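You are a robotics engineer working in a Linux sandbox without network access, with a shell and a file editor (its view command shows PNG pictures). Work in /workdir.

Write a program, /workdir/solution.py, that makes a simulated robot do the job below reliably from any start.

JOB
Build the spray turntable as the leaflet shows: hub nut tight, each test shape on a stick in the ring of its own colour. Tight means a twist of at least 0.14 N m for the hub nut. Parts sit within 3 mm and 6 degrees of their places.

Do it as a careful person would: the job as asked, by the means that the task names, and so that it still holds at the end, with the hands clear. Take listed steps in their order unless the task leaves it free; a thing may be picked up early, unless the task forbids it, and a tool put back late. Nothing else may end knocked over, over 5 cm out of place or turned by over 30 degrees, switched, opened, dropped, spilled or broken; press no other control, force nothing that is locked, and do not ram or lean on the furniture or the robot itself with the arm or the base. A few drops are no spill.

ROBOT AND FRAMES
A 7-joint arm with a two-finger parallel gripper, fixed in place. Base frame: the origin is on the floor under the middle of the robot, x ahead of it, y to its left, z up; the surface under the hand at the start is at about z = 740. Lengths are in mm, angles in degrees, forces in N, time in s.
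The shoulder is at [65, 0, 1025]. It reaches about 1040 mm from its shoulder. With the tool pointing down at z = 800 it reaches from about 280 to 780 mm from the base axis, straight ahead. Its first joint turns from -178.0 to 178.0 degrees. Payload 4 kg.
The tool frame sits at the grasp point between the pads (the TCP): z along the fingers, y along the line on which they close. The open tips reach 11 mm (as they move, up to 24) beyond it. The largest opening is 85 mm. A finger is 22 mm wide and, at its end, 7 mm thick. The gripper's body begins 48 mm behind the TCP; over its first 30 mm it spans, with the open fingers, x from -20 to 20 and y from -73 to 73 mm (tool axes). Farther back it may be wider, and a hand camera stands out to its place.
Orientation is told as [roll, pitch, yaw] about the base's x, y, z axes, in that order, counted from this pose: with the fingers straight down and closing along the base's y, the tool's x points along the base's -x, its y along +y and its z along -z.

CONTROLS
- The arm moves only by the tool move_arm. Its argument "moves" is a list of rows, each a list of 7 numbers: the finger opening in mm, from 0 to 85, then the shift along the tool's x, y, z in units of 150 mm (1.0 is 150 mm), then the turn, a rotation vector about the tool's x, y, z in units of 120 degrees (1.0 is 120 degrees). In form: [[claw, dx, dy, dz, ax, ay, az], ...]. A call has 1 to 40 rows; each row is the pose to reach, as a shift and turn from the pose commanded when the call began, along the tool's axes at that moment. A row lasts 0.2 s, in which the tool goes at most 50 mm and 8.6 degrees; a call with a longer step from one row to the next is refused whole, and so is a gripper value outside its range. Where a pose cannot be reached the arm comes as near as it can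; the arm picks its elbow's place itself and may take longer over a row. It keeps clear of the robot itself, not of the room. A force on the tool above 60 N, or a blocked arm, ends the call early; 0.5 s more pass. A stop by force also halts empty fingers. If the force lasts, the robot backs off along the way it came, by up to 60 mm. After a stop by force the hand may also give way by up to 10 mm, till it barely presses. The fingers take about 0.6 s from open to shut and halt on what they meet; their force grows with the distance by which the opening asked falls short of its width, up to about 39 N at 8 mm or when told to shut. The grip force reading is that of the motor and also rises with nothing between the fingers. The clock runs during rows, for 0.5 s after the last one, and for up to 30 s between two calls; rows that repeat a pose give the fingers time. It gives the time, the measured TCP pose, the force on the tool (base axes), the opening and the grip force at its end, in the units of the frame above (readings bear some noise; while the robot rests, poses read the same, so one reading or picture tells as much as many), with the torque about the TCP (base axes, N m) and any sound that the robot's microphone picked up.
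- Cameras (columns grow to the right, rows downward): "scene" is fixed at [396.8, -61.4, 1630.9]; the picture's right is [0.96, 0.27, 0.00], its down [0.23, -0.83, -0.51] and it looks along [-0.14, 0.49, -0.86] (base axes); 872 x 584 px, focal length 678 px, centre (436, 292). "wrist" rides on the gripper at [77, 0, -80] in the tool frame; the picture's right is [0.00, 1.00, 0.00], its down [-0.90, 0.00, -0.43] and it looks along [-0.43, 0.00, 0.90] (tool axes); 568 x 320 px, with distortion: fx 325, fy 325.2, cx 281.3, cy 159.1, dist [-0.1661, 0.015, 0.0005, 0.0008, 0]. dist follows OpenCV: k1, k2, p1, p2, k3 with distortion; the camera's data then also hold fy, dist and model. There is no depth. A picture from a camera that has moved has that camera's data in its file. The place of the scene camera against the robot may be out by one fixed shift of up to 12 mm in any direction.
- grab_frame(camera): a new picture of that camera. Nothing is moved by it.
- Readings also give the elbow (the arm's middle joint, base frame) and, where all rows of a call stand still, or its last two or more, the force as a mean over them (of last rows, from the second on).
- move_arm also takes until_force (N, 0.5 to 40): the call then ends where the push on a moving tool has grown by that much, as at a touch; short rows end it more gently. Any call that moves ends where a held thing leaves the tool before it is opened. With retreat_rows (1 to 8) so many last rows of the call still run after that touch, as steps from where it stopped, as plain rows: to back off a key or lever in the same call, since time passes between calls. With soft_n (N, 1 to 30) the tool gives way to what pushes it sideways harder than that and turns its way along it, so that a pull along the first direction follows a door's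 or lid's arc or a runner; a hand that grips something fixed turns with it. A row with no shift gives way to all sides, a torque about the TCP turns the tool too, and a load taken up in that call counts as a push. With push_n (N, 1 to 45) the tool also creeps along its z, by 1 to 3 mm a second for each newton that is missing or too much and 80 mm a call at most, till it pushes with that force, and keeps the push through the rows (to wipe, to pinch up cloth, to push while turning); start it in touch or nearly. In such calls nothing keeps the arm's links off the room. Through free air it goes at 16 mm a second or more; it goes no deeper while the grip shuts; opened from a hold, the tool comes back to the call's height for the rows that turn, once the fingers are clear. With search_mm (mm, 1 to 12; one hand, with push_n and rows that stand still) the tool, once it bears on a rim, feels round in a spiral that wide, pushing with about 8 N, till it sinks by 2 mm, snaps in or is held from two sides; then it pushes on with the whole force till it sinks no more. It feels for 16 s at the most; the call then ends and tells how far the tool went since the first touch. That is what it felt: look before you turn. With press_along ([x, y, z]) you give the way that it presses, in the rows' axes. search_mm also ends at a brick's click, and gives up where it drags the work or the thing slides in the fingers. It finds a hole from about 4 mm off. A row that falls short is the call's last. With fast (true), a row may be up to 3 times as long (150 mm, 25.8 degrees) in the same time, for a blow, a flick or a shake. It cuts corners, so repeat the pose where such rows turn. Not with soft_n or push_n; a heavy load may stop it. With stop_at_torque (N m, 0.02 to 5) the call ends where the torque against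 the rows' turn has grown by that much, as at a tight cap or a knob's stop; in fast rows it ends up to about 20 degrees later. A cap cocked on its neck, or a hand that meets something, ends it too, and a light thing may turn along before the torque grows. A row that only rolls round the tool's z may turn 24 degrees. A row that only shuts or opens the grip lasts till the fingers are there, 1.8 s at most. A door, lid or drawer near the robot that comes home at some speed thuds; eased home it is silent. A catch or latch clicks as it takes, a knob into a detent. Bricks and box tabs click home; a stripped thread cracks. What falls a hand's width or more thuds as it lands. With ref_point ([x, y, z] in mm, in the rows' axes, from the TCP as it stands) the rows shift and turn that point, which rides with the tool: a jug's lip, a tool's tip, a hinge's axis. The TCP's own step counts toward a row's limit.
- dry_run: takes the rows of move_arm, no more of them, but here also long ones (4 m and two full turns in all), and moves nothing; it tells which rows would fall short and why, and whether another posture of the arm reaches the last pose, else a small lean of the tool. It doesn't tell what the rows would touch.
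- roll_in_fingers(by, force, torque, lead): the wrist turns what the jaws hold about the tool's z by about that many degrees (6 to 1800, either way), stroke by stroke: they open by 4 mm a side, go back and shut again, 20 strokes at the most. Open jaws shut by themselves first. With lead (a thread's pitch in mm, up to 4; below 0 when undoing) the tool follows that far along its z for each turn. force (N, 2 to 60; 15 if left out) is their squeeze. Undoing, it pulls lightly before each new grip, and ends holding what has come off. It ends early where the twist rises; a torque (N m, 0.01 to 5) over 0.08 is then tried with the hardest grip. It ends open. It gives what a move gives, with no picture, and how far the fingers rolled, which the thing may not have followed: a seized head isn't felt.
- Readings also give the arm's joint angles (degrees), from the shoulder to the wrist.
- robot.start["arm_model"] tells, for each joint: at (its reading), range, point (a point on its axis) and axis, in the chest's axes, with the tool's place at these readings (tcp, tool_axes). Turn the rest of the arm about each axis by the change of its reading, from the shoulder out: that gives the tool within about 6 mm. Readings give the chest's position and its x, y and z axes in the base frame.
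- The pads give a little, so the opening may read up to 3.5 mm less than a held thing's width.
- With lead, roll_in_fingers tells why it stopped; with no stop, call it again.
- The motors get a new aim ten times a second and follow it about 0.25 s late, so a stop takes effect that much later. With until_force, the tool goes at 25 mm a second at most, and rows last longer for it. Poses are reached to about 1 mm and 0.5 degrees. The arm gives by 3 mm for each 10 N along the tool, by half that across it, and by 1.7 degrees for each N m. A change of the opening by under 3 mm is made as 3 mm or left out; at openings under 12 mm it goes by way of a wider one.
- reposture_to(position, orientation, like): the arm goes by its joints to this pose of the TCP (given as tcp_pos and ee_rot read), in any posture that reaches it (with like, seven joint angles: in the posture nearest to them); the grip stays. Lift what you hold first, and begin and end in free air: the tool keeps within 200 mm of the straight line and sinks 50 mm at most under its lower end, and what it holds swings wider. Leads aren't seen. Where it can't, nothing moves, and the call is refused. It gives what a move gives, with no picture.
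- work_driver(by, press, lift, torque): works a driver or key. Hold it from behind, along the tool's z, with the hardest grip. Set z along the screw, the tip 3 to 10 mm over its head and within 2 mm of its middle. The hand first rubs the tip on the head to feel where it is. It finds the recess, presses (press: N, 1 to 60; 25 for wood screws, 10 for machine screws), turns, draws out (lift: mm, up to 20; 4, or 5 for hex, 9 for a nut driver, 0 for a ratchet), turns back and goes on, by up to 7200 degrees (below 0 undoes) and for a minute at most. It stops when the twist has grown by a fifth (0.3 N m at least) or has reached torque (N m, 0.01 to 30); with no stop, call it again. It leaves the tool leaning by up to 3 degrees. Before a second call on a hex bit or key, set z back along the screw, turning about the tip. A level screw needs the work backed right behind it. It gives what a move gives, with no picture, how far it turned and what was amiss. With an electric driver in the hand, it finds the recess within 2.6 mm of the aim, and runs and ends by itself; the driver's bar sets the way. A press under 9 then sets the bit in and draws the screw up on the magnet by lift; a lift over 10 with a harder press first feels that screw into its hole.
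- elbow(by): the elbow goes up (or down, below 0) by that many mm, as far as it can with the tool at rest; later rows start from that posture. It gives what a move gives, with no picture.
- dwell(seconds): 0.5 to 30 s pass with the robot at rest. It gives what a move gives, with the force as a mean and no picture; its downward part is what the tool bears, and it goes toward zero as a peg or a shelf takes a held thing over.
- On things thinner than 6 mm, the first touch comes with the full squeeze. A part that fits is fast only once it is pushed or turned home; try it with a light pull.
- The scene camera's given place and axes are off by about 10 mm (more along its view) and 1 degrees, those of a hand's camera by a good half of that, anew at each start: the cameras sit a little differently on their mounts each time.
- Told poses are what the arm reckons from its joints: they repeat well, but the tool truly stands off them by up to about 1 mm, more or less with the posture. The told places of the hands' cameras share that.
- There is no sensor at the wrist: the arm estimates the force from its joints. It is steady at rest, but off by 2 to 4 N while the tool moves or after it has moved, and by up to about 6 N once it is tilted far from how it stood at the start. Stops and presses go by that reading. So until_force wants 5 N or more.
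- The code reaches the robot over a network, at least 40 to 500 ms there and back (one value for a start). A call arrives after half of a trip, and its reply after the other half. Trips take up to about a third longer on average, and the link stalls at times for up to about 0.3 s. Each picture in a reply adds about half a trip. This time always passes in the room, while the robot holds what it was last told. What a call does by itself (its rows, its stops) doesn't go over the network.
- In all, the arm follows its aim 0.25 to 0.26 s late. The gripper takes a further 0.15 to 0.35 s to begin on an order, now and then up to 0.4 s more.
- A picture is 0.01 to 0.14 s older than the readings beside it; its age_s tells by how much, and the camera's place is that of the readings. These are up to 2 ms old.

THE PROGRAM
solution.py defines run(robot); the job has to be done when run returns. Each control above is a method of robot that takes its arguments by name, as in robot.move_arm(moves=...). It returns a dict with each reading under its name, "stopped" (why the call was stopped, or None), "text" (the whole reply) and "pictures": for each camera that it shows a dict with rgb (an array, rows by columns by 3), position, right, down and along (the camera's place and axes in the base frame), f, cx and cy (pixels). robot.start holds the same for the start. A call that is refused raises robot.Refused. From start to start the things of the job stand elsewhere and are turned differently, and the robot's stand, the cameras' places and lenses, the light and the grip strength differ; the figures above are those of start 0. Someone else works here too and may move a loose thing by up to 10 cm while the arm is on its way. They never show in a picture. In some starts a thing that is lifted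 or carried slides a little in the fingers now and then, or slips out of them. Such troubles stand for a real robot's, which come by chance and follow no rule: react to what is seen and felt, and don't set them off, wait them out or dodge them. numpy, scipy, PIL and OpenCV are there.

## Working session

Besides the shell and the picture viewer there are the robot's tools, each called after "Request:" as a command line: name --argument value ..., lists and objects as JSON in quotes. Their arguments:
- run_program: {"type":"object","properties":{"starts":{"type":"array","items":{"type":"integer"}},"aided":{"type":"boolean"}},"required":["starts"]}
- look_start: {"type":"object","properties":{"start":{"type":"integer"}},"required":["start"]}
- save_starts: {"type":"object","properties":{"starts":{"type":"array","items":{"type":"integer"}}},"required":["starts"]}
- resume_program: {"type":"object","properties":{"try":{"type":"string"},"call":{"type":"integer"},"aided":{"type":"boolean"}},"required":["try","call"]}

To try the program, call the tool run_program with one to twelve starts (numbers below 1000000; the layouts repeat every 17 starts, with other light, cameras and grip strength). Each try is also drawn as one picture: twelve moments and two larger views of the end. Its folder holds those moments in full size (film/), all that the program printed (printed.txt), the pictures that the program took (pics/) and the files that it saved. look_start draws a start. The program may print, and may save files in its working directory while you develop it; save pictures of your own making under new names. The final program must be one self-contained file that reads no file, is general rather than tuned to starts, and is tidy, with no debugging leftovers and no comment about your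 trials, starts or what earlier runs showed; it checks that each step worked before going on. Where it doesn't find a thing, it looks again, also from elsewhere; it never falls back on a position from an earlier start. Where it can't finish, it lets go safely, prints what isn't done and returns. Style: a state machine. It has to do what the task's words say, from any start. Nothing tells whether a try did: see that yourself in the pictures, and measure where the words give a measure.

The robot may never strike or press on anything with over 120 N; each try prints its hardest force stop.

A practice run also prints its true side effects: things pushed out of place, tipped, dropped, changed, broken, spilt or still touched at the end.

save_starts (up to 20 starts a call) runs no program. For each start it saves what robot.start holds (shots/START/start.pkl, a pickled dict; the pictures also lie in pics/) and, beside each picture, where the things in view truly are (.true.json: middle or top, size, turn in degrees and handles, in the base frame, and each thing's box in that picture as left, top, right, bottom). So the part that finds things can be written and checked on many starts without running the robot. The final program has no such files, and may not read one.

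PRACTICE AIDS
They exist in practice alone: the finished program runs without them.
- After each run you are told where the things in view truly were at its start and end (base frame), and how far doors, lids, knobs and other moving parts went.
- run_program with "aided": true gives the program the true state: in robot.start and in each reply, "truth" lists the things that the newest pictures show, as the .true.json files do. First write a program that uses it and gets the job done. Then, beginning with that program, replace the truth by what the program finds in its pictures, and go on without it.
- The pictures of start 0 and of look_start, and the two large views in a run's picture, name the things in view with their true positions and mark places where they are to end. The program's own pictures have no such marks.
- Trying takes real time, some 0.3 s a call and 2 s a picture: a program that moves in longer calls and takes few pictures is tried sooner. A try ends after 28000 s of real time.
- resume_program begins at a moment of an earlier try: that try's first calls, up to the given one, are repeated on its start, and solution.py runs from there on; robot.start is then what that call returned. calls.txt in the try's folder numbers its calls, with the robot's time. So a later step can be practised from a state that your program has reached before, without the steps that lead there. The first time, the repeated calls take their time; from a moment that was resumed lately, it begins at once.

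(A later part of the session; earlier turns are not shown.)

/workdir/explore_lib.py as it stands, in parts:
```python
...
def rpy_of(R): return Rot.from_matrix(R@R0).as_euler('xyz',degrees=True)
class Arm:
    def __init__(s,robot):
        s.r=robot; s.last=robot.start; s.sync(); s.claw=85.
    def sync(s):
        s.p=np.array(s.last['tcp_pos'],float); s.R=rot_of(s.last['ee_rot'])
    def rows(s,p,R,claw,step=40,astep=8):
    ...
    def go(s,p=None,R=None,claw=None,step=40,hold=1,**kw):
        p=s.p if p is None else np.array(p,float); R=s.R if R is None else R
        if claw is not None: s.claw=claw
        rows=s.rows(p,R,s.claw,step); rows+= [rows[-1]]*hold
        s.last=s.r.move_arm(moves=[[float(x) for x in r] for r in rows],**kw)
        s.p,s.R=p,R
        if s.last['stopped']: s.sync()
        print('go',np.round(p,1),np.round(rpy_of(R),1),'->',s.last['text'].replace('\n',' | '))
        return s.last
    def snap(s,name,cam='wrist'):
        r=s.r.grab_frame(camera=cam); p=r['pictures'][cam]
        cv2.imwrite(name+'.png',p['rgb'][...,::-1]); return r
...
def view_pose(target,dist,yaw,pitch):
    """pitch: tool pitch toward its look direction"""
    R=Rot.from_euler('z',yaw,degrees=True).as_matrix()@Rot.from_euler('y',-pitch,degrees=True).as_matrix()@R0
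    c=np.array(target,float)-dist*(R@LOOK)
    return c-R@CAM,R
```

View /workdir/v/a.png

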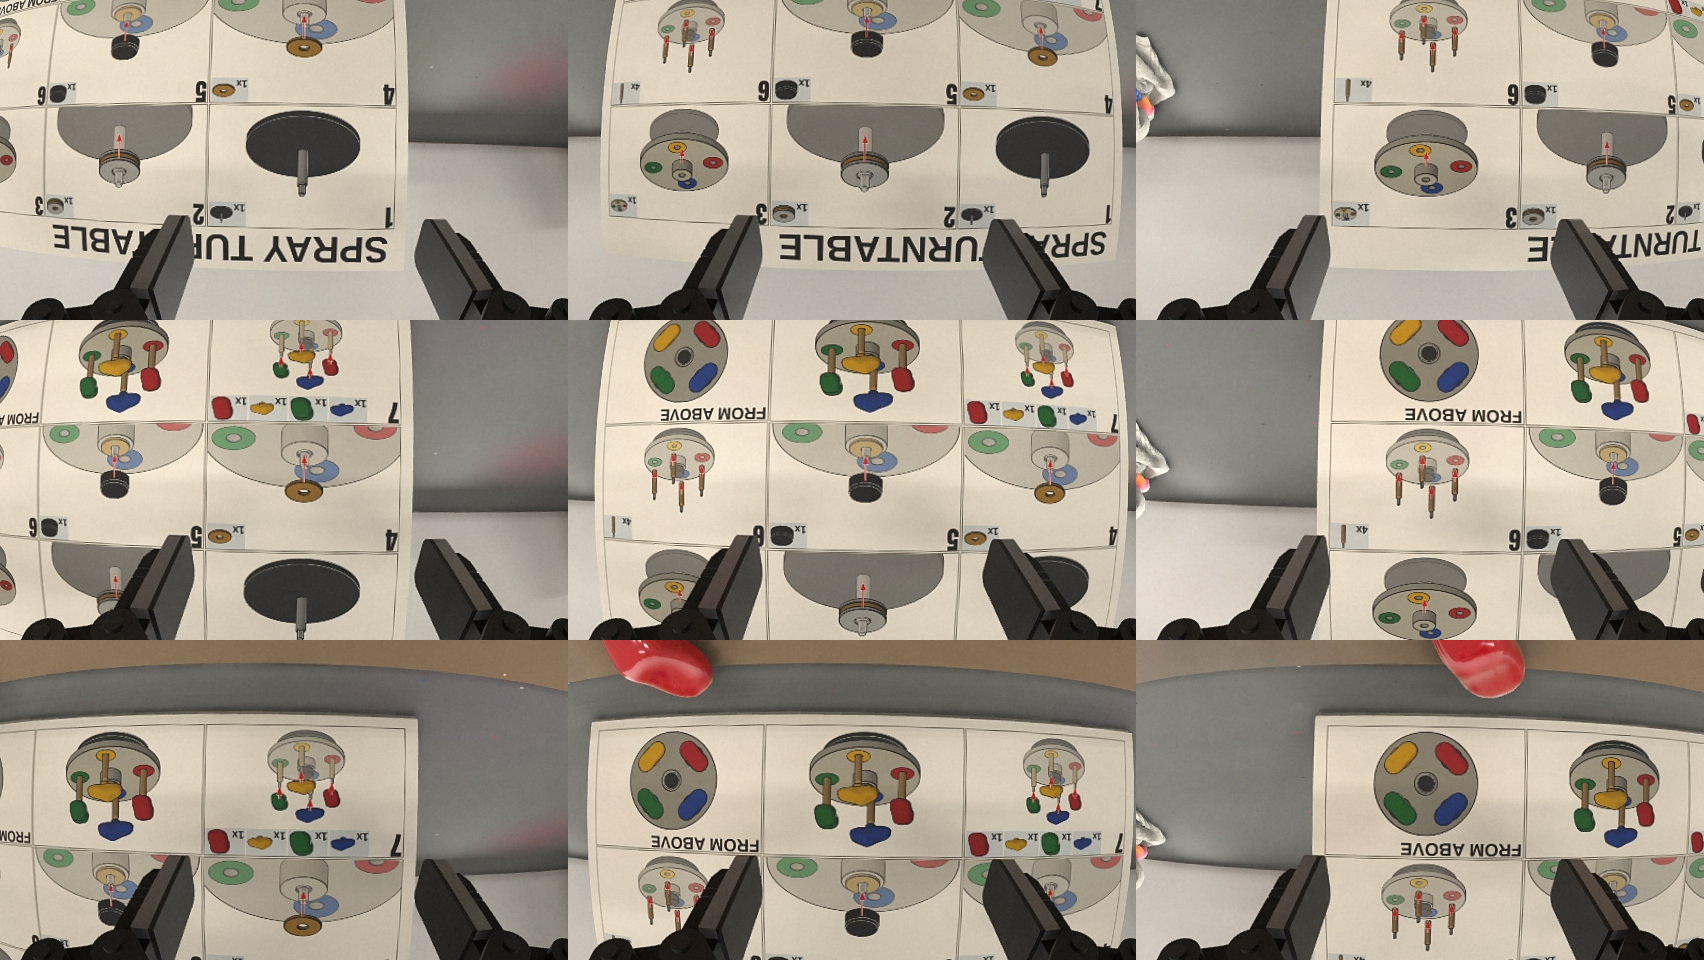

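View /workdir/v/b.png

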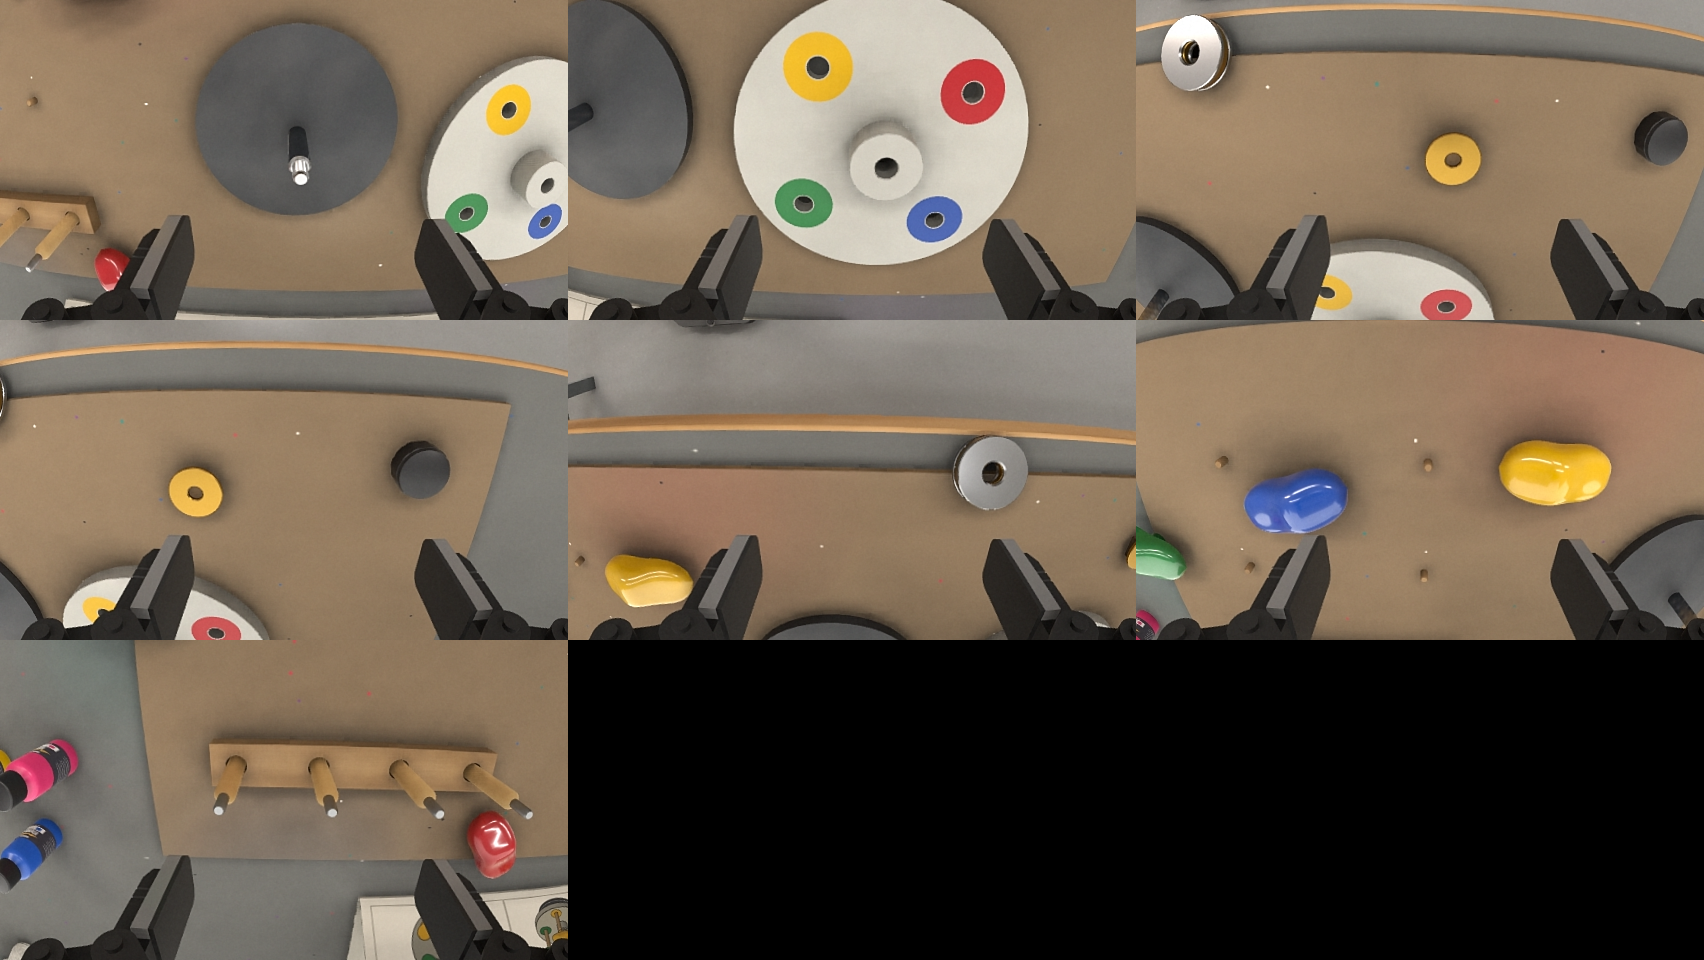

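```bash
cd /workdir; cat > v/t.py <<'E'
import json,numpy as np,cv2,glob
def ray(c,u,v):
    K=np.array([[c['f'],0,c['cx']],[0,c.get('fy',c['f']),c['cy']],[0,0,1]])
    x,y=cv2.undistortPoints(np.array([[[u,v]]],float),K,np.array(c.get('dist',[0]*5),float))[0,0]
    d=x*np.array(c['right'])+y*np.array(c['down'])+np.array(c['along']);return np.array(c['position']),d/np.linalg.norm(d)
def tri(obs):
    A=np.zeros((3,3));b=np.zeros(3)
    for o,d in obs:
        M=np.eye(3)-np.outer(d,d);A+=M;b+=M@o
    return np.linalg.solve(A,b)
C=[json.load(open(f)) for f in sorted(glob.glob('runs/003_start11/pics/*wrist.json'))][1:]
print(tri([ray(C[4],684-568,356-320),ray(C[5],1430-1136,353-320),ray(C[7],674-568,782-640),ray(C[8],1427-1136,782-640)]))
print(tri([ray(C[0],304,47),ray(C[1],1043-568,56),ray(C[3],304,491-320),ray(C[6],302,925-640)]))
print(tri([ray(C[0],303,195),ray(C[1],1044-568,195),ray(C[3],301,637-320)]))
E
python3 v/t.py
```

```text
[740.51507882 188.45510243 779.72240682]
[786.66324149 455.60157437 865.28314067]
[840.69385963 455.54257236 955.32766419]
```

```bash
cd /workdir; cat explore_lib.py > solution.py; cat >> solution.py <<'E'
def run(robot):
    a=Arm(robot)
    for i,(y,z) in enumerate([(455,940),(322,940),(188,940),(188,860),(322,860),(455,860),(455,790),(322,790),(188,785)]):
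        x=740.5+(z-780)*0.575
        p,R=view_pose([x,y,z],140,0,35)
        if i==0: a.go(p-[60,0,-40],R)
        a.go(p,R)
        a.snap(f'leaf{i}')
E
```

```text
(no output)
```

Request:
run_program --starts '[11]'

```text
start 11: the program ran to its end; ended at 20 s after 19 calls; force stops 0; side effects: none; picture: runs/004_start11/film.png
truly, at the start (base frame, mm): thrust bearing middle [319.0, 439.0, 751.0], turned 2.0 degrees; platter middle [535.0, 539.0, 764.0], turned -97.0 degrees; washer middle [380.0, 585.0, 755.0], turned -90.0 degrees; holding stick middle [588.0, 163.0, 785.0], turned -90.0 degrees; test shape middle [650.0, 199.0, 763.0], turned 33.0 degrees; holding stick middle [588.0, 108.0, 785.0], turned -90.0 degrees; test shape middle [401.0, 219.0, 763.0], turned 88.0 degrees; holding stick middle [588.0, 53.0, 785.0], turned -90.0 degrees; test shape middle [473.0, -67.0, 763.0], turned 67.0 degrees; holding stick middle [588.0, -2.0, 785.0], turned -90.0 degrees; test shape middle [424.0, 65.0, 763.0], turned -75.0 degrees; hub nut middle [364.0, 715.0, 754.0], turned 98.0 degrees; turntable foot middle [508.0, 350.0, 786.0], turned -90.0 degrees; turntable board middle [498.0, 350.0, 750.0], turned -90.0 degrees; turntable leaflet middle [810.0, 310.0, 873.0], turned -90.0 degrees
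truly, at the end (base frame, mm): thrust bearing middle [319.0, 439.0, 751.0], turned 2.0 degrees; platter middle [535.0, 539.0, 764.0], turned -97.0 degrees; washer middle [380.0, 585.0, 755.0], turned -90.0 degrees; holding stick middle [588.0, 163.0, 785.0], turned -90.0 degrees; test shape middle [650.0, 199.0, 763.0], turned 33.0 degrees; holding stick middle [588.0, 108.0, 785.0], turned -90.0 degrees; test shape middle [401.0, 219.0, 763.0], turned 88.0 degrees; holding stick middle [588.0, 53.0, 785.0], turned -90.0 degrees; test shape middle [473.0, -67.0, 763.0], turned 67.0 degrees; holding stick middle [588.0, -2.0, 785.0], turned -90.0 degrees; test shape middle [424.0, 65.0, 763.0], turned -75.0 degrees; hub nut middle [364.0, 715.0, 754.0], turned 98.0 degrees; turntable leaflet middle [810.0, 310.0, 873.0], turned -90.0 degrees; turntable foot middle [508.0, 350.0, 786.0], turned -90.0 degrees; turntable board middle [498.0, 350.0, 750.0], turned -90.0 degrees; ink middle [588.0, -145.0, 777.0], turned -90.0 degrees
 joints allow a turn about the tool's z of: [360.0, -60.0] | chest position: [0.0, 0.0, 1024.7] | chest axes: [[1.0, 0.0, 0.0], [0.0, 1.0, 0.0], [0.0, 0.0, 1.0]]
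go [773.6 322.  907.7] [  0. -35.   0.] -> t: 12.2 | tcp_pos: [713.1, 321.4, 946.3] | ee_rot: [0.2, -35.2, -0.1] | wrist_force: [0.8, 1.0, -0.9] | torque: [-0.11, -0.16, -0.21] | width: 85.2 | grasp_force: 0.1 | joint angles: [34.3, 43.1, 0.9, 71.8, 29.7, 38.6, 127.0] | elbow: [301.1, 158.0, 1332.2] | joints allow a turn about the tool's z of: [360.0, -60.0] | chest position: [0.0, 0.0, 1024.7] | chest axes: [[1.0, 0.0001, 0.0], [-0.0001, 1.0, 0.0], [0.0, 0.0, 1.0]]
go [773.6 455.  907.7] [  0. -35.   0.] -> t: 14.2 | tcp_pos: [712.1, 454.2, 946.8] | ee_rot: [0.2, -35.2, -0.1] | wrist_force: [0.8, 0.6, -0.8] | torque: [0.1, -0.2, -0.17] | width: 85.2 | grasp_force: 0.1 | joint angles: [43.6, 55.7, -0.2, 45.7, 29.0, 55.1, 124.5] | elbow: [316.0, 236.2, 1262.1] | joints allow a turn about the tool's z of: [330.0, -60.0] | chest position: [0.0, 0.0, 1024.7] | chest axes: [[1.0, 0.0, 0.0], [0.0, 1.0, 0.0], [0.0, 0.0, 1.0]]
go [733.4 455.  837.7] [  0. -35.   0.] -> t: 15.8 | tcp_pos: [673.2, 453.8, 876.7] | ee_rot: [0.2, -35.3, -0.1] | wrist_force: [1.2, 1.1, -1.1] | torque: [-0.08, 0.02, -0.06] | width: 85.2 | grasp_force: 0.0 | joint angles: [48.3, 54.9, 5.0, 61.0, 30.9, 42.7, 114.7] | elbow: [292.8, 252.9, 1266.0] | joints allow a turn about the tool's z of: [340.0, -70.0] | chest position: [0.0, 0.0, 1024.7] | chest axes: [[1.0, 0.0, 0.0], [0.0, 1.0, 0.0], [0.0, 0.0, 1.0]]
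go [733.4 322.  837.7] [  0. -35.   0.] -> t: 17.7 | tcp_pos: [673.0, 320.8, 876.8] | ee_rot: [0.3, -35.2, -0.1] | wrist_force: [1.3, 1.5, -1.3] | torque: [-0.16, -0.09, -0.15] | width: 85.2 | grasp_force: 0.0 | joint angles: [40.1, 44.3, 6.7, 84.5, 35.9, 26.5, 114.6] | elbow: [289.0, 185.1, 1326.0] | joints allow a turn about the tool's z of: [360.0, -80.0] | chest position: [0.0, 0.0, 1024.7] | chest axes: [[1.0, -0.0001, 0.0], [0.0001, 1.0, 0.0], [0.0, 0.0, 1.0]]
go [730.5 188.  832.7] [  0. -35.   0.] -> t: 19.5 | tcp_pos: [670.7, 186.6, 871.1] | ee_rot: [0.3, -35.2, -0.1] | wrist_force: [0.0, 1.0, -1.2] | torque: [-0.03, -0.2, -0.18] | width: 85.2 | grasp_force: 0.0 | joint angles: [28.9, 38.0, 8.9, 100.0, 38.7, 12.2, 120.7] | elbow: [290.0, 121.0, 1356.0] | joints allow a turn about the tool's z of: [360.0, -80.0] | chest position: [0.0, 0.0, 1024.7] | chest axes: [[1.0, -0.0001, 0.0], [0.0001, 1.0, 0.0], [0.0, 0.0, 1.0]]
```

```bash
cd /workdir; python3 - <<'E'
s=open('explore_lib.py').read()
s=s.replace("""        p=s.p if p is None else np.array(p,float); R=s.R if R is None else R
        if claw is not None: s.claw=claw
""","""        p=s.tp if p is None else np.array(p,float); R=s.tR if R is None else R
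        s.tp,s.tR=p,R
        if claw is not None: s.claw=claw
""").replace("""        s.p,s.R=p,R
        if s.last['stopped']: s.sync()
        print('go',np.round(p,1),np.round(rpy_of(R),1),'->',s.last['text'].replace('\\n',' | '))
""","""        s.sync()
        s.show('go %s %s'%(np.round(p,1),np.round(rpy_of(R),1)))
""").replace("s.sync(); s.claw=85.","s.sync(); s.claw=85.; s.tp,s.tR=s.p,s.R")
s=s.replace("    def snap(","""    def show(s,tag):
        print(tag,'->',' | '.join(l for l in s.last['text'].split('\\n') if not l.startswith(('chest','elbow','joints allow','joint angles'))))
    def snap(""")
open('explore_lib.py','w').write(s)
E
cat explore_lib.py > solution.py; cat >> solution.py <<'E'
def run(robot):
    a=Arm(robot)
    for i,(y,z) in enumerate([(322,940),(188,940),(188,860),(322,860),(455,860),(455,790),(322,790),(188,785)]):
        x=740.5+(z-780)*0.575
        p,R=view_pose([x,y,z],140,0,35)
        if i==0: a.go(p-[60,0,-40],R)
        a.go(p,R)
        a.snap(f'leaf{i}')
E
```

```text
(no output)
```

Request:
run_program --starts '[11]' --aided true

```text
start 11: the program ran to its end; ended at 20 s after 17 calls; force stops 0; side effects: none; picture: runs/005_start11/film.png
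truly, at the start (base frame, mm): thrust bearing middle [319.0, 439.0, 751.0], turned 2.0 degrees; platter middle [535.0, 539.0, 764.0], turned -97.0 degrees; washer middle [380.0, 585.0, 755.0], turned -90.0 degrees; holding stick middle [588.0, 163.0, 785.0], turned -90.0 degrees; test shape middle [650.0, 199.0, 763.0], turned 33.0 degrees; holding stick middle [588.0, 108.0, 785.0], turned -90.0 degrees; test shape middle [401.0, 219.0, 763.0], turned 88.0 degrees; holding stick middle [588.0, 53.0, 785.0], turned -90.0 degrees; test shape middle [473.0, -67.0, 763.0], turned 67.0 degrees; holding stick middle [588.0, -2.0, 785.0], turned -90.0 degrees; test shape middle [424.0, 65.0, 763.0], turned -75.0 degrees; hub nut middle [364.0, 715.0, 754.0], turned 98.0 degrees; turntable foot middle [508.0, 350.0, 786.0], turned -90.0 degrees; turntable board middle [498.0, 350.0, 750.0], turned -90.0 degrees; turntable leaflet middle [810.0, 310.0, 873.0], turned -90.0 degrees
truly, at the end (base frame, mm): thrust bearing middle [319.0, 439.0, 751.0], turned 2.0 degrees; platter middle [535.0, 539.0, 764.0], turned -97.0 degrees; washer middle [380.0, 585.0, 755.0], turned -90.0 degrees; holding stick middle [588.0, 163.0, 785.0], turned -90.0 degrees; test shape middle [650.0, 199.0, 763.0], turned 33.0 degrees; holding stick middle [588.0, 108.0, 785.0], turned -90.0 degrees; test shape middle [401.0, 219.0, 763.0], turned 88.0 degrees; holding stick middle [588.0, 53.0, 785.0], turned -90.0 degrees; test shape middle [473.0, -67.0, 763.0], turned 67.0 degrees; holding stick middle [588.0, -2.0, 785.0], turned -90.0 degrees; test shape middle [424.0, 65.0, 763.0], turned -75.0 degrees; hub nut middle [364.0, 715.0, 754.0], turned 98.0 degrees; turntable leaflet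 middle [810.0, 310.0, 873.0], turned -90.0 degrees; turntable foot middle [508.0, 350.0, 786.0], turned -90.0 degrees; turntable board middle [498.0, 350.0, 750.0], turned -90.0 degrees; ink middle [588.0, -145.0, 777.0], turned -90.0 degrees
go [ 759.6  322.  1027.7] [  0. -35.   0.] -> t: 2.4 | tcp_pos: [760.2, 322.4, 1028.1] | ee_rot: [-0.2, -35.2, 0.0] | wrist_force: [0.2, 0.9, -2.0] | torque: [-0.02, -0.23, -0.03] | width: 85.2 | grasp_force: 0.0
go [819.6 322.  987.7] [  0. -35.   0.] -> t: 3.8 | tcp_pos: [819.7, 321.4, 987.2] | ee_rot: [0.3, -34.8, -0.3] | wrist_force: [-0.1, 0.0, -0.8] | torque: [0.09, -0.17, -0.1] | width: 85.2 | grasp_force: 0.0
go [819.6 188.  987.7] [  0. -35.   0.] -> t: 6.3 | tcp_pos: [820.1, 187.9, 986.7] | ee_rot: [0.0, -35.0, 0.3] | wrist_force: [0.9, 1.3, -0.7] | torque: [-0.2, 0.01, -0.18] | width: 85.2 | grasp_force: 0.1
go [773.6 188.  907.7] [  0. -35.   0.] -> t: 8.7 | tcp_pos: [773.0, 188.0, 908.7] | ee_rot: [0.0, -35.0, -0.2] | wrist_force: [0.2, 0.5, -0.6] | torque: [-0.01, -0.07, -0.23] | width: 85.2 | grasp_force: 0.1
go [773.6 322.  907.7] [  0. -35.   0.] -> t: 10.7 | tcp_pos: [773.6, 322.6, 907.2] | ee_rot: [0.0, -34.9, 0.2] | wrist_force: [0.7, -0.3, -0.1] | torque: [0.09, -0.07, -0.14] | width: 85.2 | grasp_force: 0.0
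go [773.6 455.  907.7] [  0. -35.   0.] -> t: 13.3 | tcp_pos: [773.7, 454.9, 907.8] | ee_rot: [0.0, -34.9, 0.2] | wrist_force: [0.5, 0.6, -0.6] | torque: [-0.09, -0.17, -0.22] | width: 85.2 | grasp_force: 0.0
go [733.4 455.  837.7] [  0. -35.   0.] -> t: 14.9 | tcp_pos: [734.1, 454.0, 837.8] | ee_rot: [-0.2, -35.3, -0.3] | wrist_force: [0.8, 1.3, -0.2] | torque: [-0.11, -0.16, -0.14] | width: 85.2 | grasp_force: 0.1
go [733.4 322.  837.7] [  0. -35.   0.] -> t: 16.9 | tcp_pos: [733.4, 322.3, 837.3] | ee_rot: [0.1, -35.0, 0.0] | wrist_force: [0.9, 1.4, -0.9] | torque: [-0.1, -0.09, -0.1] | width: 85.2 | grasp_force: 0.0
go [730.5 188.  832.7] [  0. -35.   0.] -> t: 19.5 | tcp_pos: [730.2, 188.9, 832.3] | ee_rot: [0.1, -35.0, 0.0] | wrist_force: [2.1, 1.2, -0.9] | torque: [-0.09, 0.11, -0.16] | width: 85.2 | grasp_force: 0.0
```

```bash
cd /workdir; python3 -c "
import cv2,numpy as np
ims=[cv2.imread(f'runs/005_start11/leaf{i}.png')[::-1,::-1][:,114:454] for i in (5,6,7)]
cv2.imwrite('v/a.png',np.hstack([cv2.resize(i,None,fx=2,fy=2,interpolation=cv2.INTER_CUBIC) for i in ims]))
ims=[cv2.imread(f'runs/005_start11/leaf{i}.png')[::-1,::-1][:,114:454] for i in (0,1,4,3,2)]
cv2.imwrite('v/b.png',np.hstack(ims))
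"
```

```text
(no output)
```

View /workdir/v/a.png

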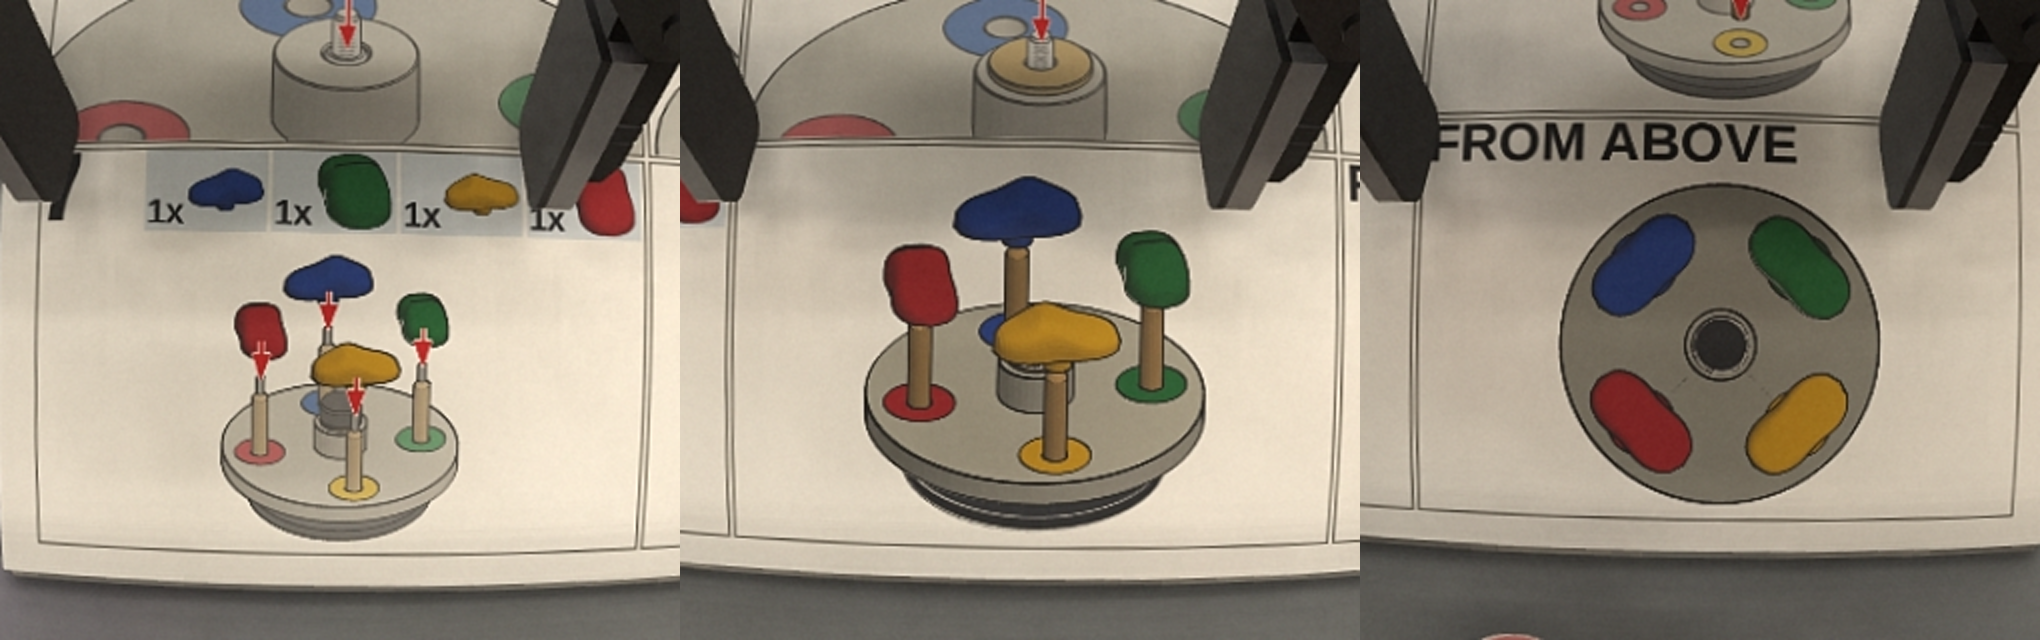

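View /workdir/v/b.png

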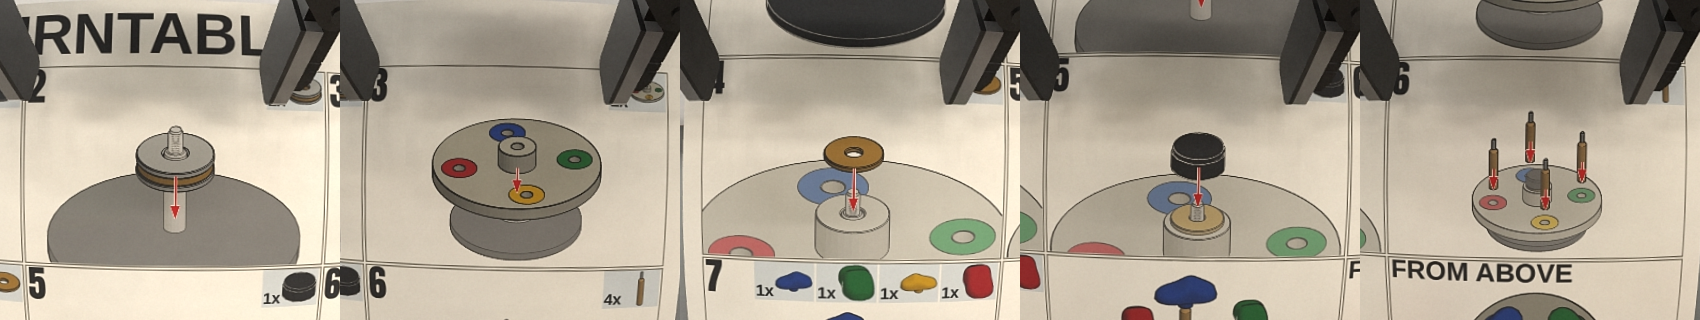

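View /workdir/runs/005_start11/film.png

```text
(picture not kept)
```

```bash
cd /workdir; ls runs/005_start11/film; python3 - <<'E'
import pickle
for s in range(17):
    d=pickle.load(open(f'shots/{s}/start.pkl','rb')); w=d['pictures']['wrist']; c=d['pictures']['scene']
    print(s,{k:w[k] for k in ('f','fy','cx','cy','dist')}, c.get('dist'), c['position'],c['along'], d['arm_model']['at'])
E
```

```text
00_0s.png
01_0s.png
02_6s.png
03_6s.png
04_6s.png
05_13s.png
06_13s.png
07_20s.png
08_20s.png
09_20s.png
10_20s.png
11_20s.png
0 {'f': 325.0, 'fy': 325.2, 'cx': 281.3, 'cy': 159.1, 'dist': array([-0.1661,  0.015 ,  0.0005,  0.0008,  0.    ])} None [ 396.8  -61.4 1630.9] [-0.1368  0.4943 -0.8585] [94.38, 18.89, -3.24, 92.71, 1.15, 68.38, 82.15]
1 {'f': 325.0, 'fy': 325.2, 'cx': 281.3, 'cy': 159.1, 'dist': array([-0.1661,  0.015 ,  0.0005,  0.0008,  0.    ])} None [-558.4  612.5 1522.1] [ 0.7335 -0.04   -0.6786] [39.11, 15.3, -5.4, 89.41, 1.48, 75.29, 135.37]
2 {'f': 325.0, 'fy': 325.2, 'cx': 281.3, 'cy': 159.1, 'dist': array([-0.1661,  0.015 ,  0.0005,  0.0008,  0.    ])} None [ 330.2 -189.8 1661. ] [ 0.2774  0.4376 -0.8553] [58.06, 16.97, 0.07, 90.57, 0.0, 72.42, 122.01]
3 {'f': 325.0, 'fy': 325.2, 'cx': 281.3, 'cy': 159.1, 'dist': array([-0.1661,  0.015 ,  0.0005,  0.0008,  0.    ])} None [-651.   663.3 1654.3] [ 0.7649 -0.134  -0.6301] [-38.42, 25.42, -82.21, 87.49, 25.17, 88.93, 136.52]
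4 {'f': 325.0, 'fy': 325.2, 'cx': 281.3, 'cy': 159.1, 'dist': array([-0.1661,  0.015 ,  0.0005,  0.0008,  0.    ])} None [ 299.6 1014.2 1518.5] [ 0.2524 -0.6498 -0.7169] [-21.05, 23.28, -63.24, 84.64, 20.79, 84.79, 137.81]
5 {'f': 325.0, 'fy': 325.2, 'cx': 281.3, 'cy': 159.1, 'dist': array([-0.1661,  0.015 ,  0.0005,  0.0008,  0.    ])} None [-515.2  750.2 1377.5] [ 0.753  -0.2264 -0.6178] [44.36, 27.35, -2.73, 81.11, 1.28, 71.44, 132.82]
6 {'f': 325.0, 'fy': 325.2, 'cx': 281.3, 'cy': 159.1, 'dist': array([-0.1661,  0.015 ,  0.0005,  0.0008,  0.    ])} None [-235.   686.2 1695.1] [ 0.5497 -0.1531 -0.8212] [59.31, 19.19, -0.75, 94.24, 0.28, 66.56, 119.84]
7 {'f': 325.0, 'fy': 325.2, 'cx': 281.3, 'cy': 159.1, 'dist': array([-0.1661,  0.015 ,  0.0005,  0.0008,  0.    ])} None [-830.   783.8 2118.8] [ 0.6506 -0.1497 -0.7445] [36.22, 17.17, -7.81, 94.92, 2.48, 68.0, 135.39]
8 {'f': 325.0, 'fy': 325.2, 'cx': 281.3, 'cy': 159.1, 'dist': array([-0.1661,  0.015 ,  0.0005,  0.0008,  0.    ])} None [-396.1  664.7 1693.3] [ 0.5139 -0.164  -0.842 ] [39.89, 18.09, -6.44, 83.61, 2.01, 78.36, 133.62]
9 {'f': 325.0, 'fy': 325.2, 'cx': 281.3, 'cy': 159.1, 'dist': array([-0.1661,  0.015 ,  0.0005,  0.0008,  0.    ])} None [-627.4  822.4 1717.5] [ 0.6635 -0.2895 -0.6899] [-18.95, 22.94, -63.14, 82.61, 20.38, 86.8, 136.57]
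10 {'f': 325.0, 'fy': 325.2, 'cx': 281.3, 'cy': 159.1, 'dist': array([-0.1661,  0.015 ,  0.0005,  0.0008,  0.    ])} None [ 496.7 -232.8 1360.7] [-0.1031  0.8166 -0.5679] [75.98, 24.03, -1.36, 80.74, 0.59, 75.24, 102.62]
11 {'f': 325.0, 'fy': 325.2, 'cx': 281.3, 'cy': 159.1, 'dist': array([-0.1661,  0.015 ,  0.0005,  0.0008,  0.    ])} None [ -77.4  864.  1925. ] [ 0.3874 -0.421  -0.8202] [21.8, 27.31, -15.65, 77.04, 7.33, 76.64, 142.54]
12 {'f': 325.0, 'fy': 325.2, 'cx': 281.3, 'cy': 159.1, 'dist': array([-0.1661,  0.015 ,  0.0005,  0.0008,  0.    ])} None [  43.2 -381.7 1389.6] [ 0.5428  0.6132 -0.5739] [-15.67, 16.23, -48.44, 99.79, 12.77, 69.72, 143.92]
13 {'f': 325.0, 'fy': 325.2, 'cx': 281.3, 'cy': 159.1, 'dist': array([-0.1661,  0.015 ,  0.0005,  0.0008,  0.    ])} None [-245.6  806.2 1551.8] [ 0.5548 -0.3579 -0.7511] [57.09, 16.43, -2.73, 85.24, 0.77, 78.3, 120.07]
14 {'f': 325.0, 'fy': 325.2, 'cx': 281.3, 'cy': 159.1, 'dist': array([-0.1661,  0.015 ,  0.0005,  0.0008,  0.    ])} None [-332.3  415.9 1600.7] [ 0.5924 -0.0298 -0.8051] [11.36, 29.53, -27.85, 79.47, 13.84, 74.34, 140.15]
15 {'f': 325.0, 'fy': 325.2, 'cx': 281.3, 'cy': 159.1, 'dist': array([-0.1661,  0.015 ,  0.0005,  0.0008,  0.    ])} None [-422.2  963.7 1360.9] [ 0.6623 -0.4751 -0.5794] [31.66, 21.39, -11.97, 91.63, 4.68, 67.48, 135.38]
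16 {'f': 325.0, 'fy': 325.2, 'cx': 281.3, 'cy': 159.1, 'dist': array([-0.1661,  0.015 ,  0.0005,  0.0008,  0.    ])} None [ 322.9 -268.5 1419.3] [-0.0725  0.7668 -0.6378] [76.75, 13.61, -37.04, 86.34, 8.19, 82.75, 65.92]
```

```bash
cd /workdir; cat > v/t.py <<'E'
import pickle,numpy as np
from scipy.spatial.transform import Rotation as Rot
np.set_printoptions(precision=3,suppress=True,linewidth=200)
R0=np.diag([-1.,1,-1])
for s in (0,1,3,9,16):
    d=pickle.load(open(f'shots/{s}/start.pkl','rb')); m=d['arm_model']
    # unwind to zero pose
    P=np.array(m['point'],float);A=np.array(m['axis'],float);t=np.array(m['tcp'],float);T=np.array(m['tool_axes']).T
    for j in range(6,-1,-1):
        R=Rot.from_rotvec(-np.radians(m['at'][j])*A[j]/np.linalg.norm(A[j])).as_matrix()
        P[j+1:]=(P[j+1:]-P[j])@R.T+P[j];A[j+1:]=A[j+1:]@R.T;t=R@(t-P[j])+P[j];T=R@T
    if s in(0,3):print(np.hstack([P,A]),t,'\n',T)
for s in range(17):
    d=pickle.load(open(f'shots/{s}/start.pkl','rb'));w=d['pictures']['wrist']
    R=Rot.from_euler('xyz',d['ee_rot'],degrees=True).as_matrix()@R0
    print(s,R.T@(w['position']-d['tcp_pos']),R.T@w['right'],R.T@w['along'])
E
python3 v/t.py
```

```text
[[  60.       0.    -128.4      0.       0.       1.   ]
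 [  59.986   -5.415    0.      -0.       1.       0.   ]
 [  59.975  -11.737  210.43     0.       0.      -1.   ]
 [  60.007   -5.389  420.751   -0.       1.       0.   ]
 [  60.       0.949  629.187    0.       0.      -1.   ]
 [  59.983    1.183  735.05     0.       1.       0.   ]
 [  59.923    1.324  902.55     0.       0.      -1.   ]] [  59.874    1.363 1044.55 ] 
 [[-1. -0. -0.]
 [ 0. -1. -0.]
 [-0. -0.  1.]]
[[  60.       0.    -128.4      0.       0.       1.   ]
 [  60.024   -5.341    0.       0.       1.       0.   ]
 [  59.958  -11.753  210.335   -0.       0.      -1.   ]
 [  60.027   -5.435  420.722    0.       1.       0.   ]
 [  59.966    0.932  629.083    0.      -0.      -1.   ]
 [  60.005    1.159  734.988    0.       1.      -0.   ]
 [  59.965    1.382  902.388   -0.      -0.      -1.   ]] [  59.952    1.404 1044.488] 
 [[-1. -0.  0.]
 [ 0. -1.  0.]
 [ 0.  0.  1.]]
0 [ 76.9    -0.861 -79.702] [0.002 1.    0.   ] [-0.43   0.001  0.903]
1 [ 75.96    0.533 -79.933] [-0.     1.    -0.002] [-0.429  0.002  0.903]
2 [ 75.7   0.2 -79.6] [0.002 1.    0.001] [-0.432 -0.     0.902]
3 [ 76.7   1.  -80.1] [0.001 1.    0.   ] [-0.431  0.     0.902]
4 [ 77.6   1.  -79.8] [0.001 1.    0.001] [-0.431 -0.     0.902]
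5 [ 76.061  -0.361 -79.834] [ 0.  1. -0.] [-0.428  0.001  0.904]
6 [ 76.7  -0.9 -80. ] [0.002 1.    0.   ] [-0.43   0.001  0.903]
7 [ 75.8   0.4 -80. ] [ 0.002  1.    -0.   ] [-0.431  0.001  0.902]
8 [ 75.8     0.239 -79.9  ] [0.002 1.    0.   ] [-0.43   0.001  0.903]
9 [ 77.5   1.4 -79.8] [-0.001  1.     0.   ] [-0.429 -0.001  0.903]
10 [ 77.6  -1.1 -80.1] [-0.     1.    -0.001] [-0.431  0.001  0.902]
11 [ 76.1   0.7 -80. ] [0.001 1.    0.001] [-0.43  -0.001  0.903]
12 [ 75.9     0.239 -79.7  ] [-0.  1. -0.] [-0.43  -0.     0.903]
13 [ 77.899  -0.297 -79.801] [ 0.     1.    -0.001] [-0.431  0.001  0.902]
14 [ 74.6  -0.8 -77.1] [ 0.001  1.    -0.002] [-0.431  0.002  0.902]
15 [ 76.3  -0.1 -79.8] [-0.001  1.     0.   ] [-0.43  -0.001  0.903]
16 [ 77.9  -0.1 -80.1] [ 0.     1.    -0.001] [-0.43   0.001  0.903]
```

```bash
cd /workdir; cat > explore_lib.py <<'E'
import numpy as np, cv2, json, pickle
from scipy.spatial.transform import Rotation as Rot
np.set_printoptions(precision=2,suppress=True,linewidth=200)
R0=np.diag([-1.,1,-1]); UP=np.array([0,0,1.])
def rot_of(rpy): return Rot.from_euler('xyz',rpy,degrees=True).as_matrix()@R0
def rpy_of(R): return Rot.from_matrix(R@R0).as_euler('xyz',degrees=True)
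def rv(v): return Rot.from_rotvec(v,degrees=True).as_matrix()
def Rz(a): return rv([0,0,a])
def wrap(a): return (a+180)%360-180
SH=np.array([60,0,1024.8])
def ik(p,R):
    w=p-309.5*R[:,2]-SH; az=np.degrees(np.arctan2(w[1],w[0])); r=np.hypot(w[0],w[1]); d=np.linalg.norm(w)
    a,b=420.75,314.3
    if d>a+b-1: return None
    q4=np.degrees(np.arccos((d*d-a*a-b*b)/(2*a*b)))
    q2=np.degrees(np.arctan2(r,w[2])-np.arctan2(b*np.sin(np.radians(q4)),a+b*np.cos(np.radians(q4))))
    M=(Rz(az)@rv([0,q2+q4,0])).T@R@np.diag([-1,-1,1.])
    e=Rot.from_matrix(M).as_euler('ZYZ',degrees=True)
    return np.array([az,q2,0,q4,-e[0],e[1],-e[2]])
def split(p,R):
    z=R[:,2]; ax=np.cross(-UP,z); s=np.linalg.norm(ax)
    t=ax/max(s,1e-9)*np.degrees(np.arctan2(s,-z[2]))
    M=rv(t).T@R@R0; yaw=np.degrees(np.arctan2(M[1,0],M[0,0]))
    w=p-309.5*z-SH; mid=np.degrees(np.arctan2(w[1],w[0]))-180
    return t,mid+wrap(yaw-mid)
class Arm:
    def __init__(s,robot):
        s.r=robot; s.last=robot.start; s.sync(); s.claw=85.; s.tp,s.tR=s.p,s.R; s.log={}; s.verbose=True
    def sync(s):
        s.p=np.array(s.last['tcp_pos'],float); s.R=rot_of(s.last['ee_rot'])
    def rows(s,p,R,claw,step=40):
        t0,y0=split(s.p,s.R); t1,y1=split(p,R)
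        n=int(max(1,np.ceil(np.linalg.norm(p-s.p)/step),np.ceil((np.linalg.norm(t1-t0)+abs(y1-y0))/8)))
        return [(s.p+(p-s.p)*k/n, rv(t0+(t1-t0)*k/n)@Rz(y0+(y1-y0)*k/n)@R0) for k in range(1,n+1)]
    def go(s,p=None,R=None,claw=None,step=40,hold=1,**kw):
        p=s.tp if p is None else np.array(p,float); R=s.tR if R is None else R
        s.tp,s.tR=p,R
        if claw is not None: s.claw=claw
        while True:
            P=s.rows(p,R,s.claw,step); more=len(P)>20 and np.linalg.norm(Rot.from_matrix(s.R.T@P[19][1]).as_rotvec(degrees=True))>100 or len(P)+hold>40
            P=P[:20] if more else P+[P[-1]]*hold
            rows=[[float(x) for x in (s.claw,*(s.R.T@(a-s.p)/150),*(Rot.from_matrix(s.R.T@B).as_rotvec(degrees=True)/120))] for a,B in P]
            s.last=s.r.move_arm(moves=rows,**kw); s.sync()
            if not more or s.last['stopped']: break
        s.show('go %s %s %s'%(np.round(p,1),np.round(rpy_of(R),1),kw or ''))
        return s.last
    def call(s,name,**kw):
        s.last=getattr(s.r,name)(**kw); s.sync(); s.tp,s.tR=s.p,s.R; s.show(name+str({k:v for k,v in kw.items() if k!='moves'})); return s.last
    def show(s,tag):
        if s.verbose: print(tag,'->',' | '.join(l for l in s.last['text'].split('\n') if not l.startswith(('chest','elbow','joints allow','truth'))))
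    def snap(s,name,cam='wrist'):
        r=s.r.grab_frame(camera=cam); p=r['pictures'][cam]
        cv2.imwrite(name+'.png',p['rgb'][...,::-1]); s.truth=r.get('truth')
        pickle.dump(dict(r,last={k:v for k,v in s.last.items() if k!='pictures'}),open(name+'.pkl','wb')); return r
CAM=np.array([77,0,-80.]); LOOK=np.array([-0.43,0,0.903])
def view_pose(target,dist,az,lean):
    """camera stands toward azimuth az from the target, lean degrees off the vertical"""
    R=Rz(az+180)@rv([0,25.5-lean,0])@R0
    c=np.array(target,float)-dist*(R@LOOK)
    return c-R@CAM,R
def ok(p,R):
    q=ik(p,R); return q is not None and abs(q[6])<165 and q[5]<112 and abs(q[4])<165 and q[3]>8 and q[3]<140
def thing(tr,name): return [t for t in (tr['things'] if isinstance(tr,dict) else tr) if t['name']==name]
E
cat explore_lib.py > solution.py; cat >> solution.py <<'E'
def run(robot):
    a=Arm(robot)
    print(robot.start['truth'] if len(str(robot.start['truth']))<300 else type(robot.start['truth']), ik(a.p,a.R), robot.start['joint angles'])
    foot=np.array([508,350,770.])
    def tour(name,t,views,safe=70):
        k=0
        for dist,az,lean in views:
            p,R=view_pose(t,dist,az,lean)
            if not ok(p,R) or not ok(p+[0,0,safe],R): print('skip',name,dist,az,lean,ik(p,R)); continue
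            a.go(p+[0,0,safe],R); a.go(p,R,hold=2); print('   ik',ik(p,R)); a.snap(f'{name}{k:02d}'); k+=1; a.go(p+[0,0,safe],R,hold=0)
    tour('foot',foot,[(220,az,25.5) for az in (-100,-50,0,50,100,150,190)]+[(220,40,0),(220,120,0),(220,-40,0),(230,130,55),(230,180,55),(230,-90,50)],30)
    tour('plat',[535,539,765],[(220,az,l) for az,l in ((-90,25),(0,0),(45,0),(100,0),(140,10),(190,25),(190,55),(-100,55))],30)
    tour('car',[401,219,763],[(150,az,l) for az,l in ((0,0),(90,0),(-90,0),(0,35),(45,35),(90,35),(135,35),(180,35),(-45,35),(-90,35),(-120,35))]+[(150,az,l) for az,l in ((180,65),(150,65),(120,65),(90,65),(-90,65),(-120,65),(50,60),(-10,60))],110)
    a.go([400,300,1000],rot_of([0,0,-140]))
E
```

```text
(no output)
```

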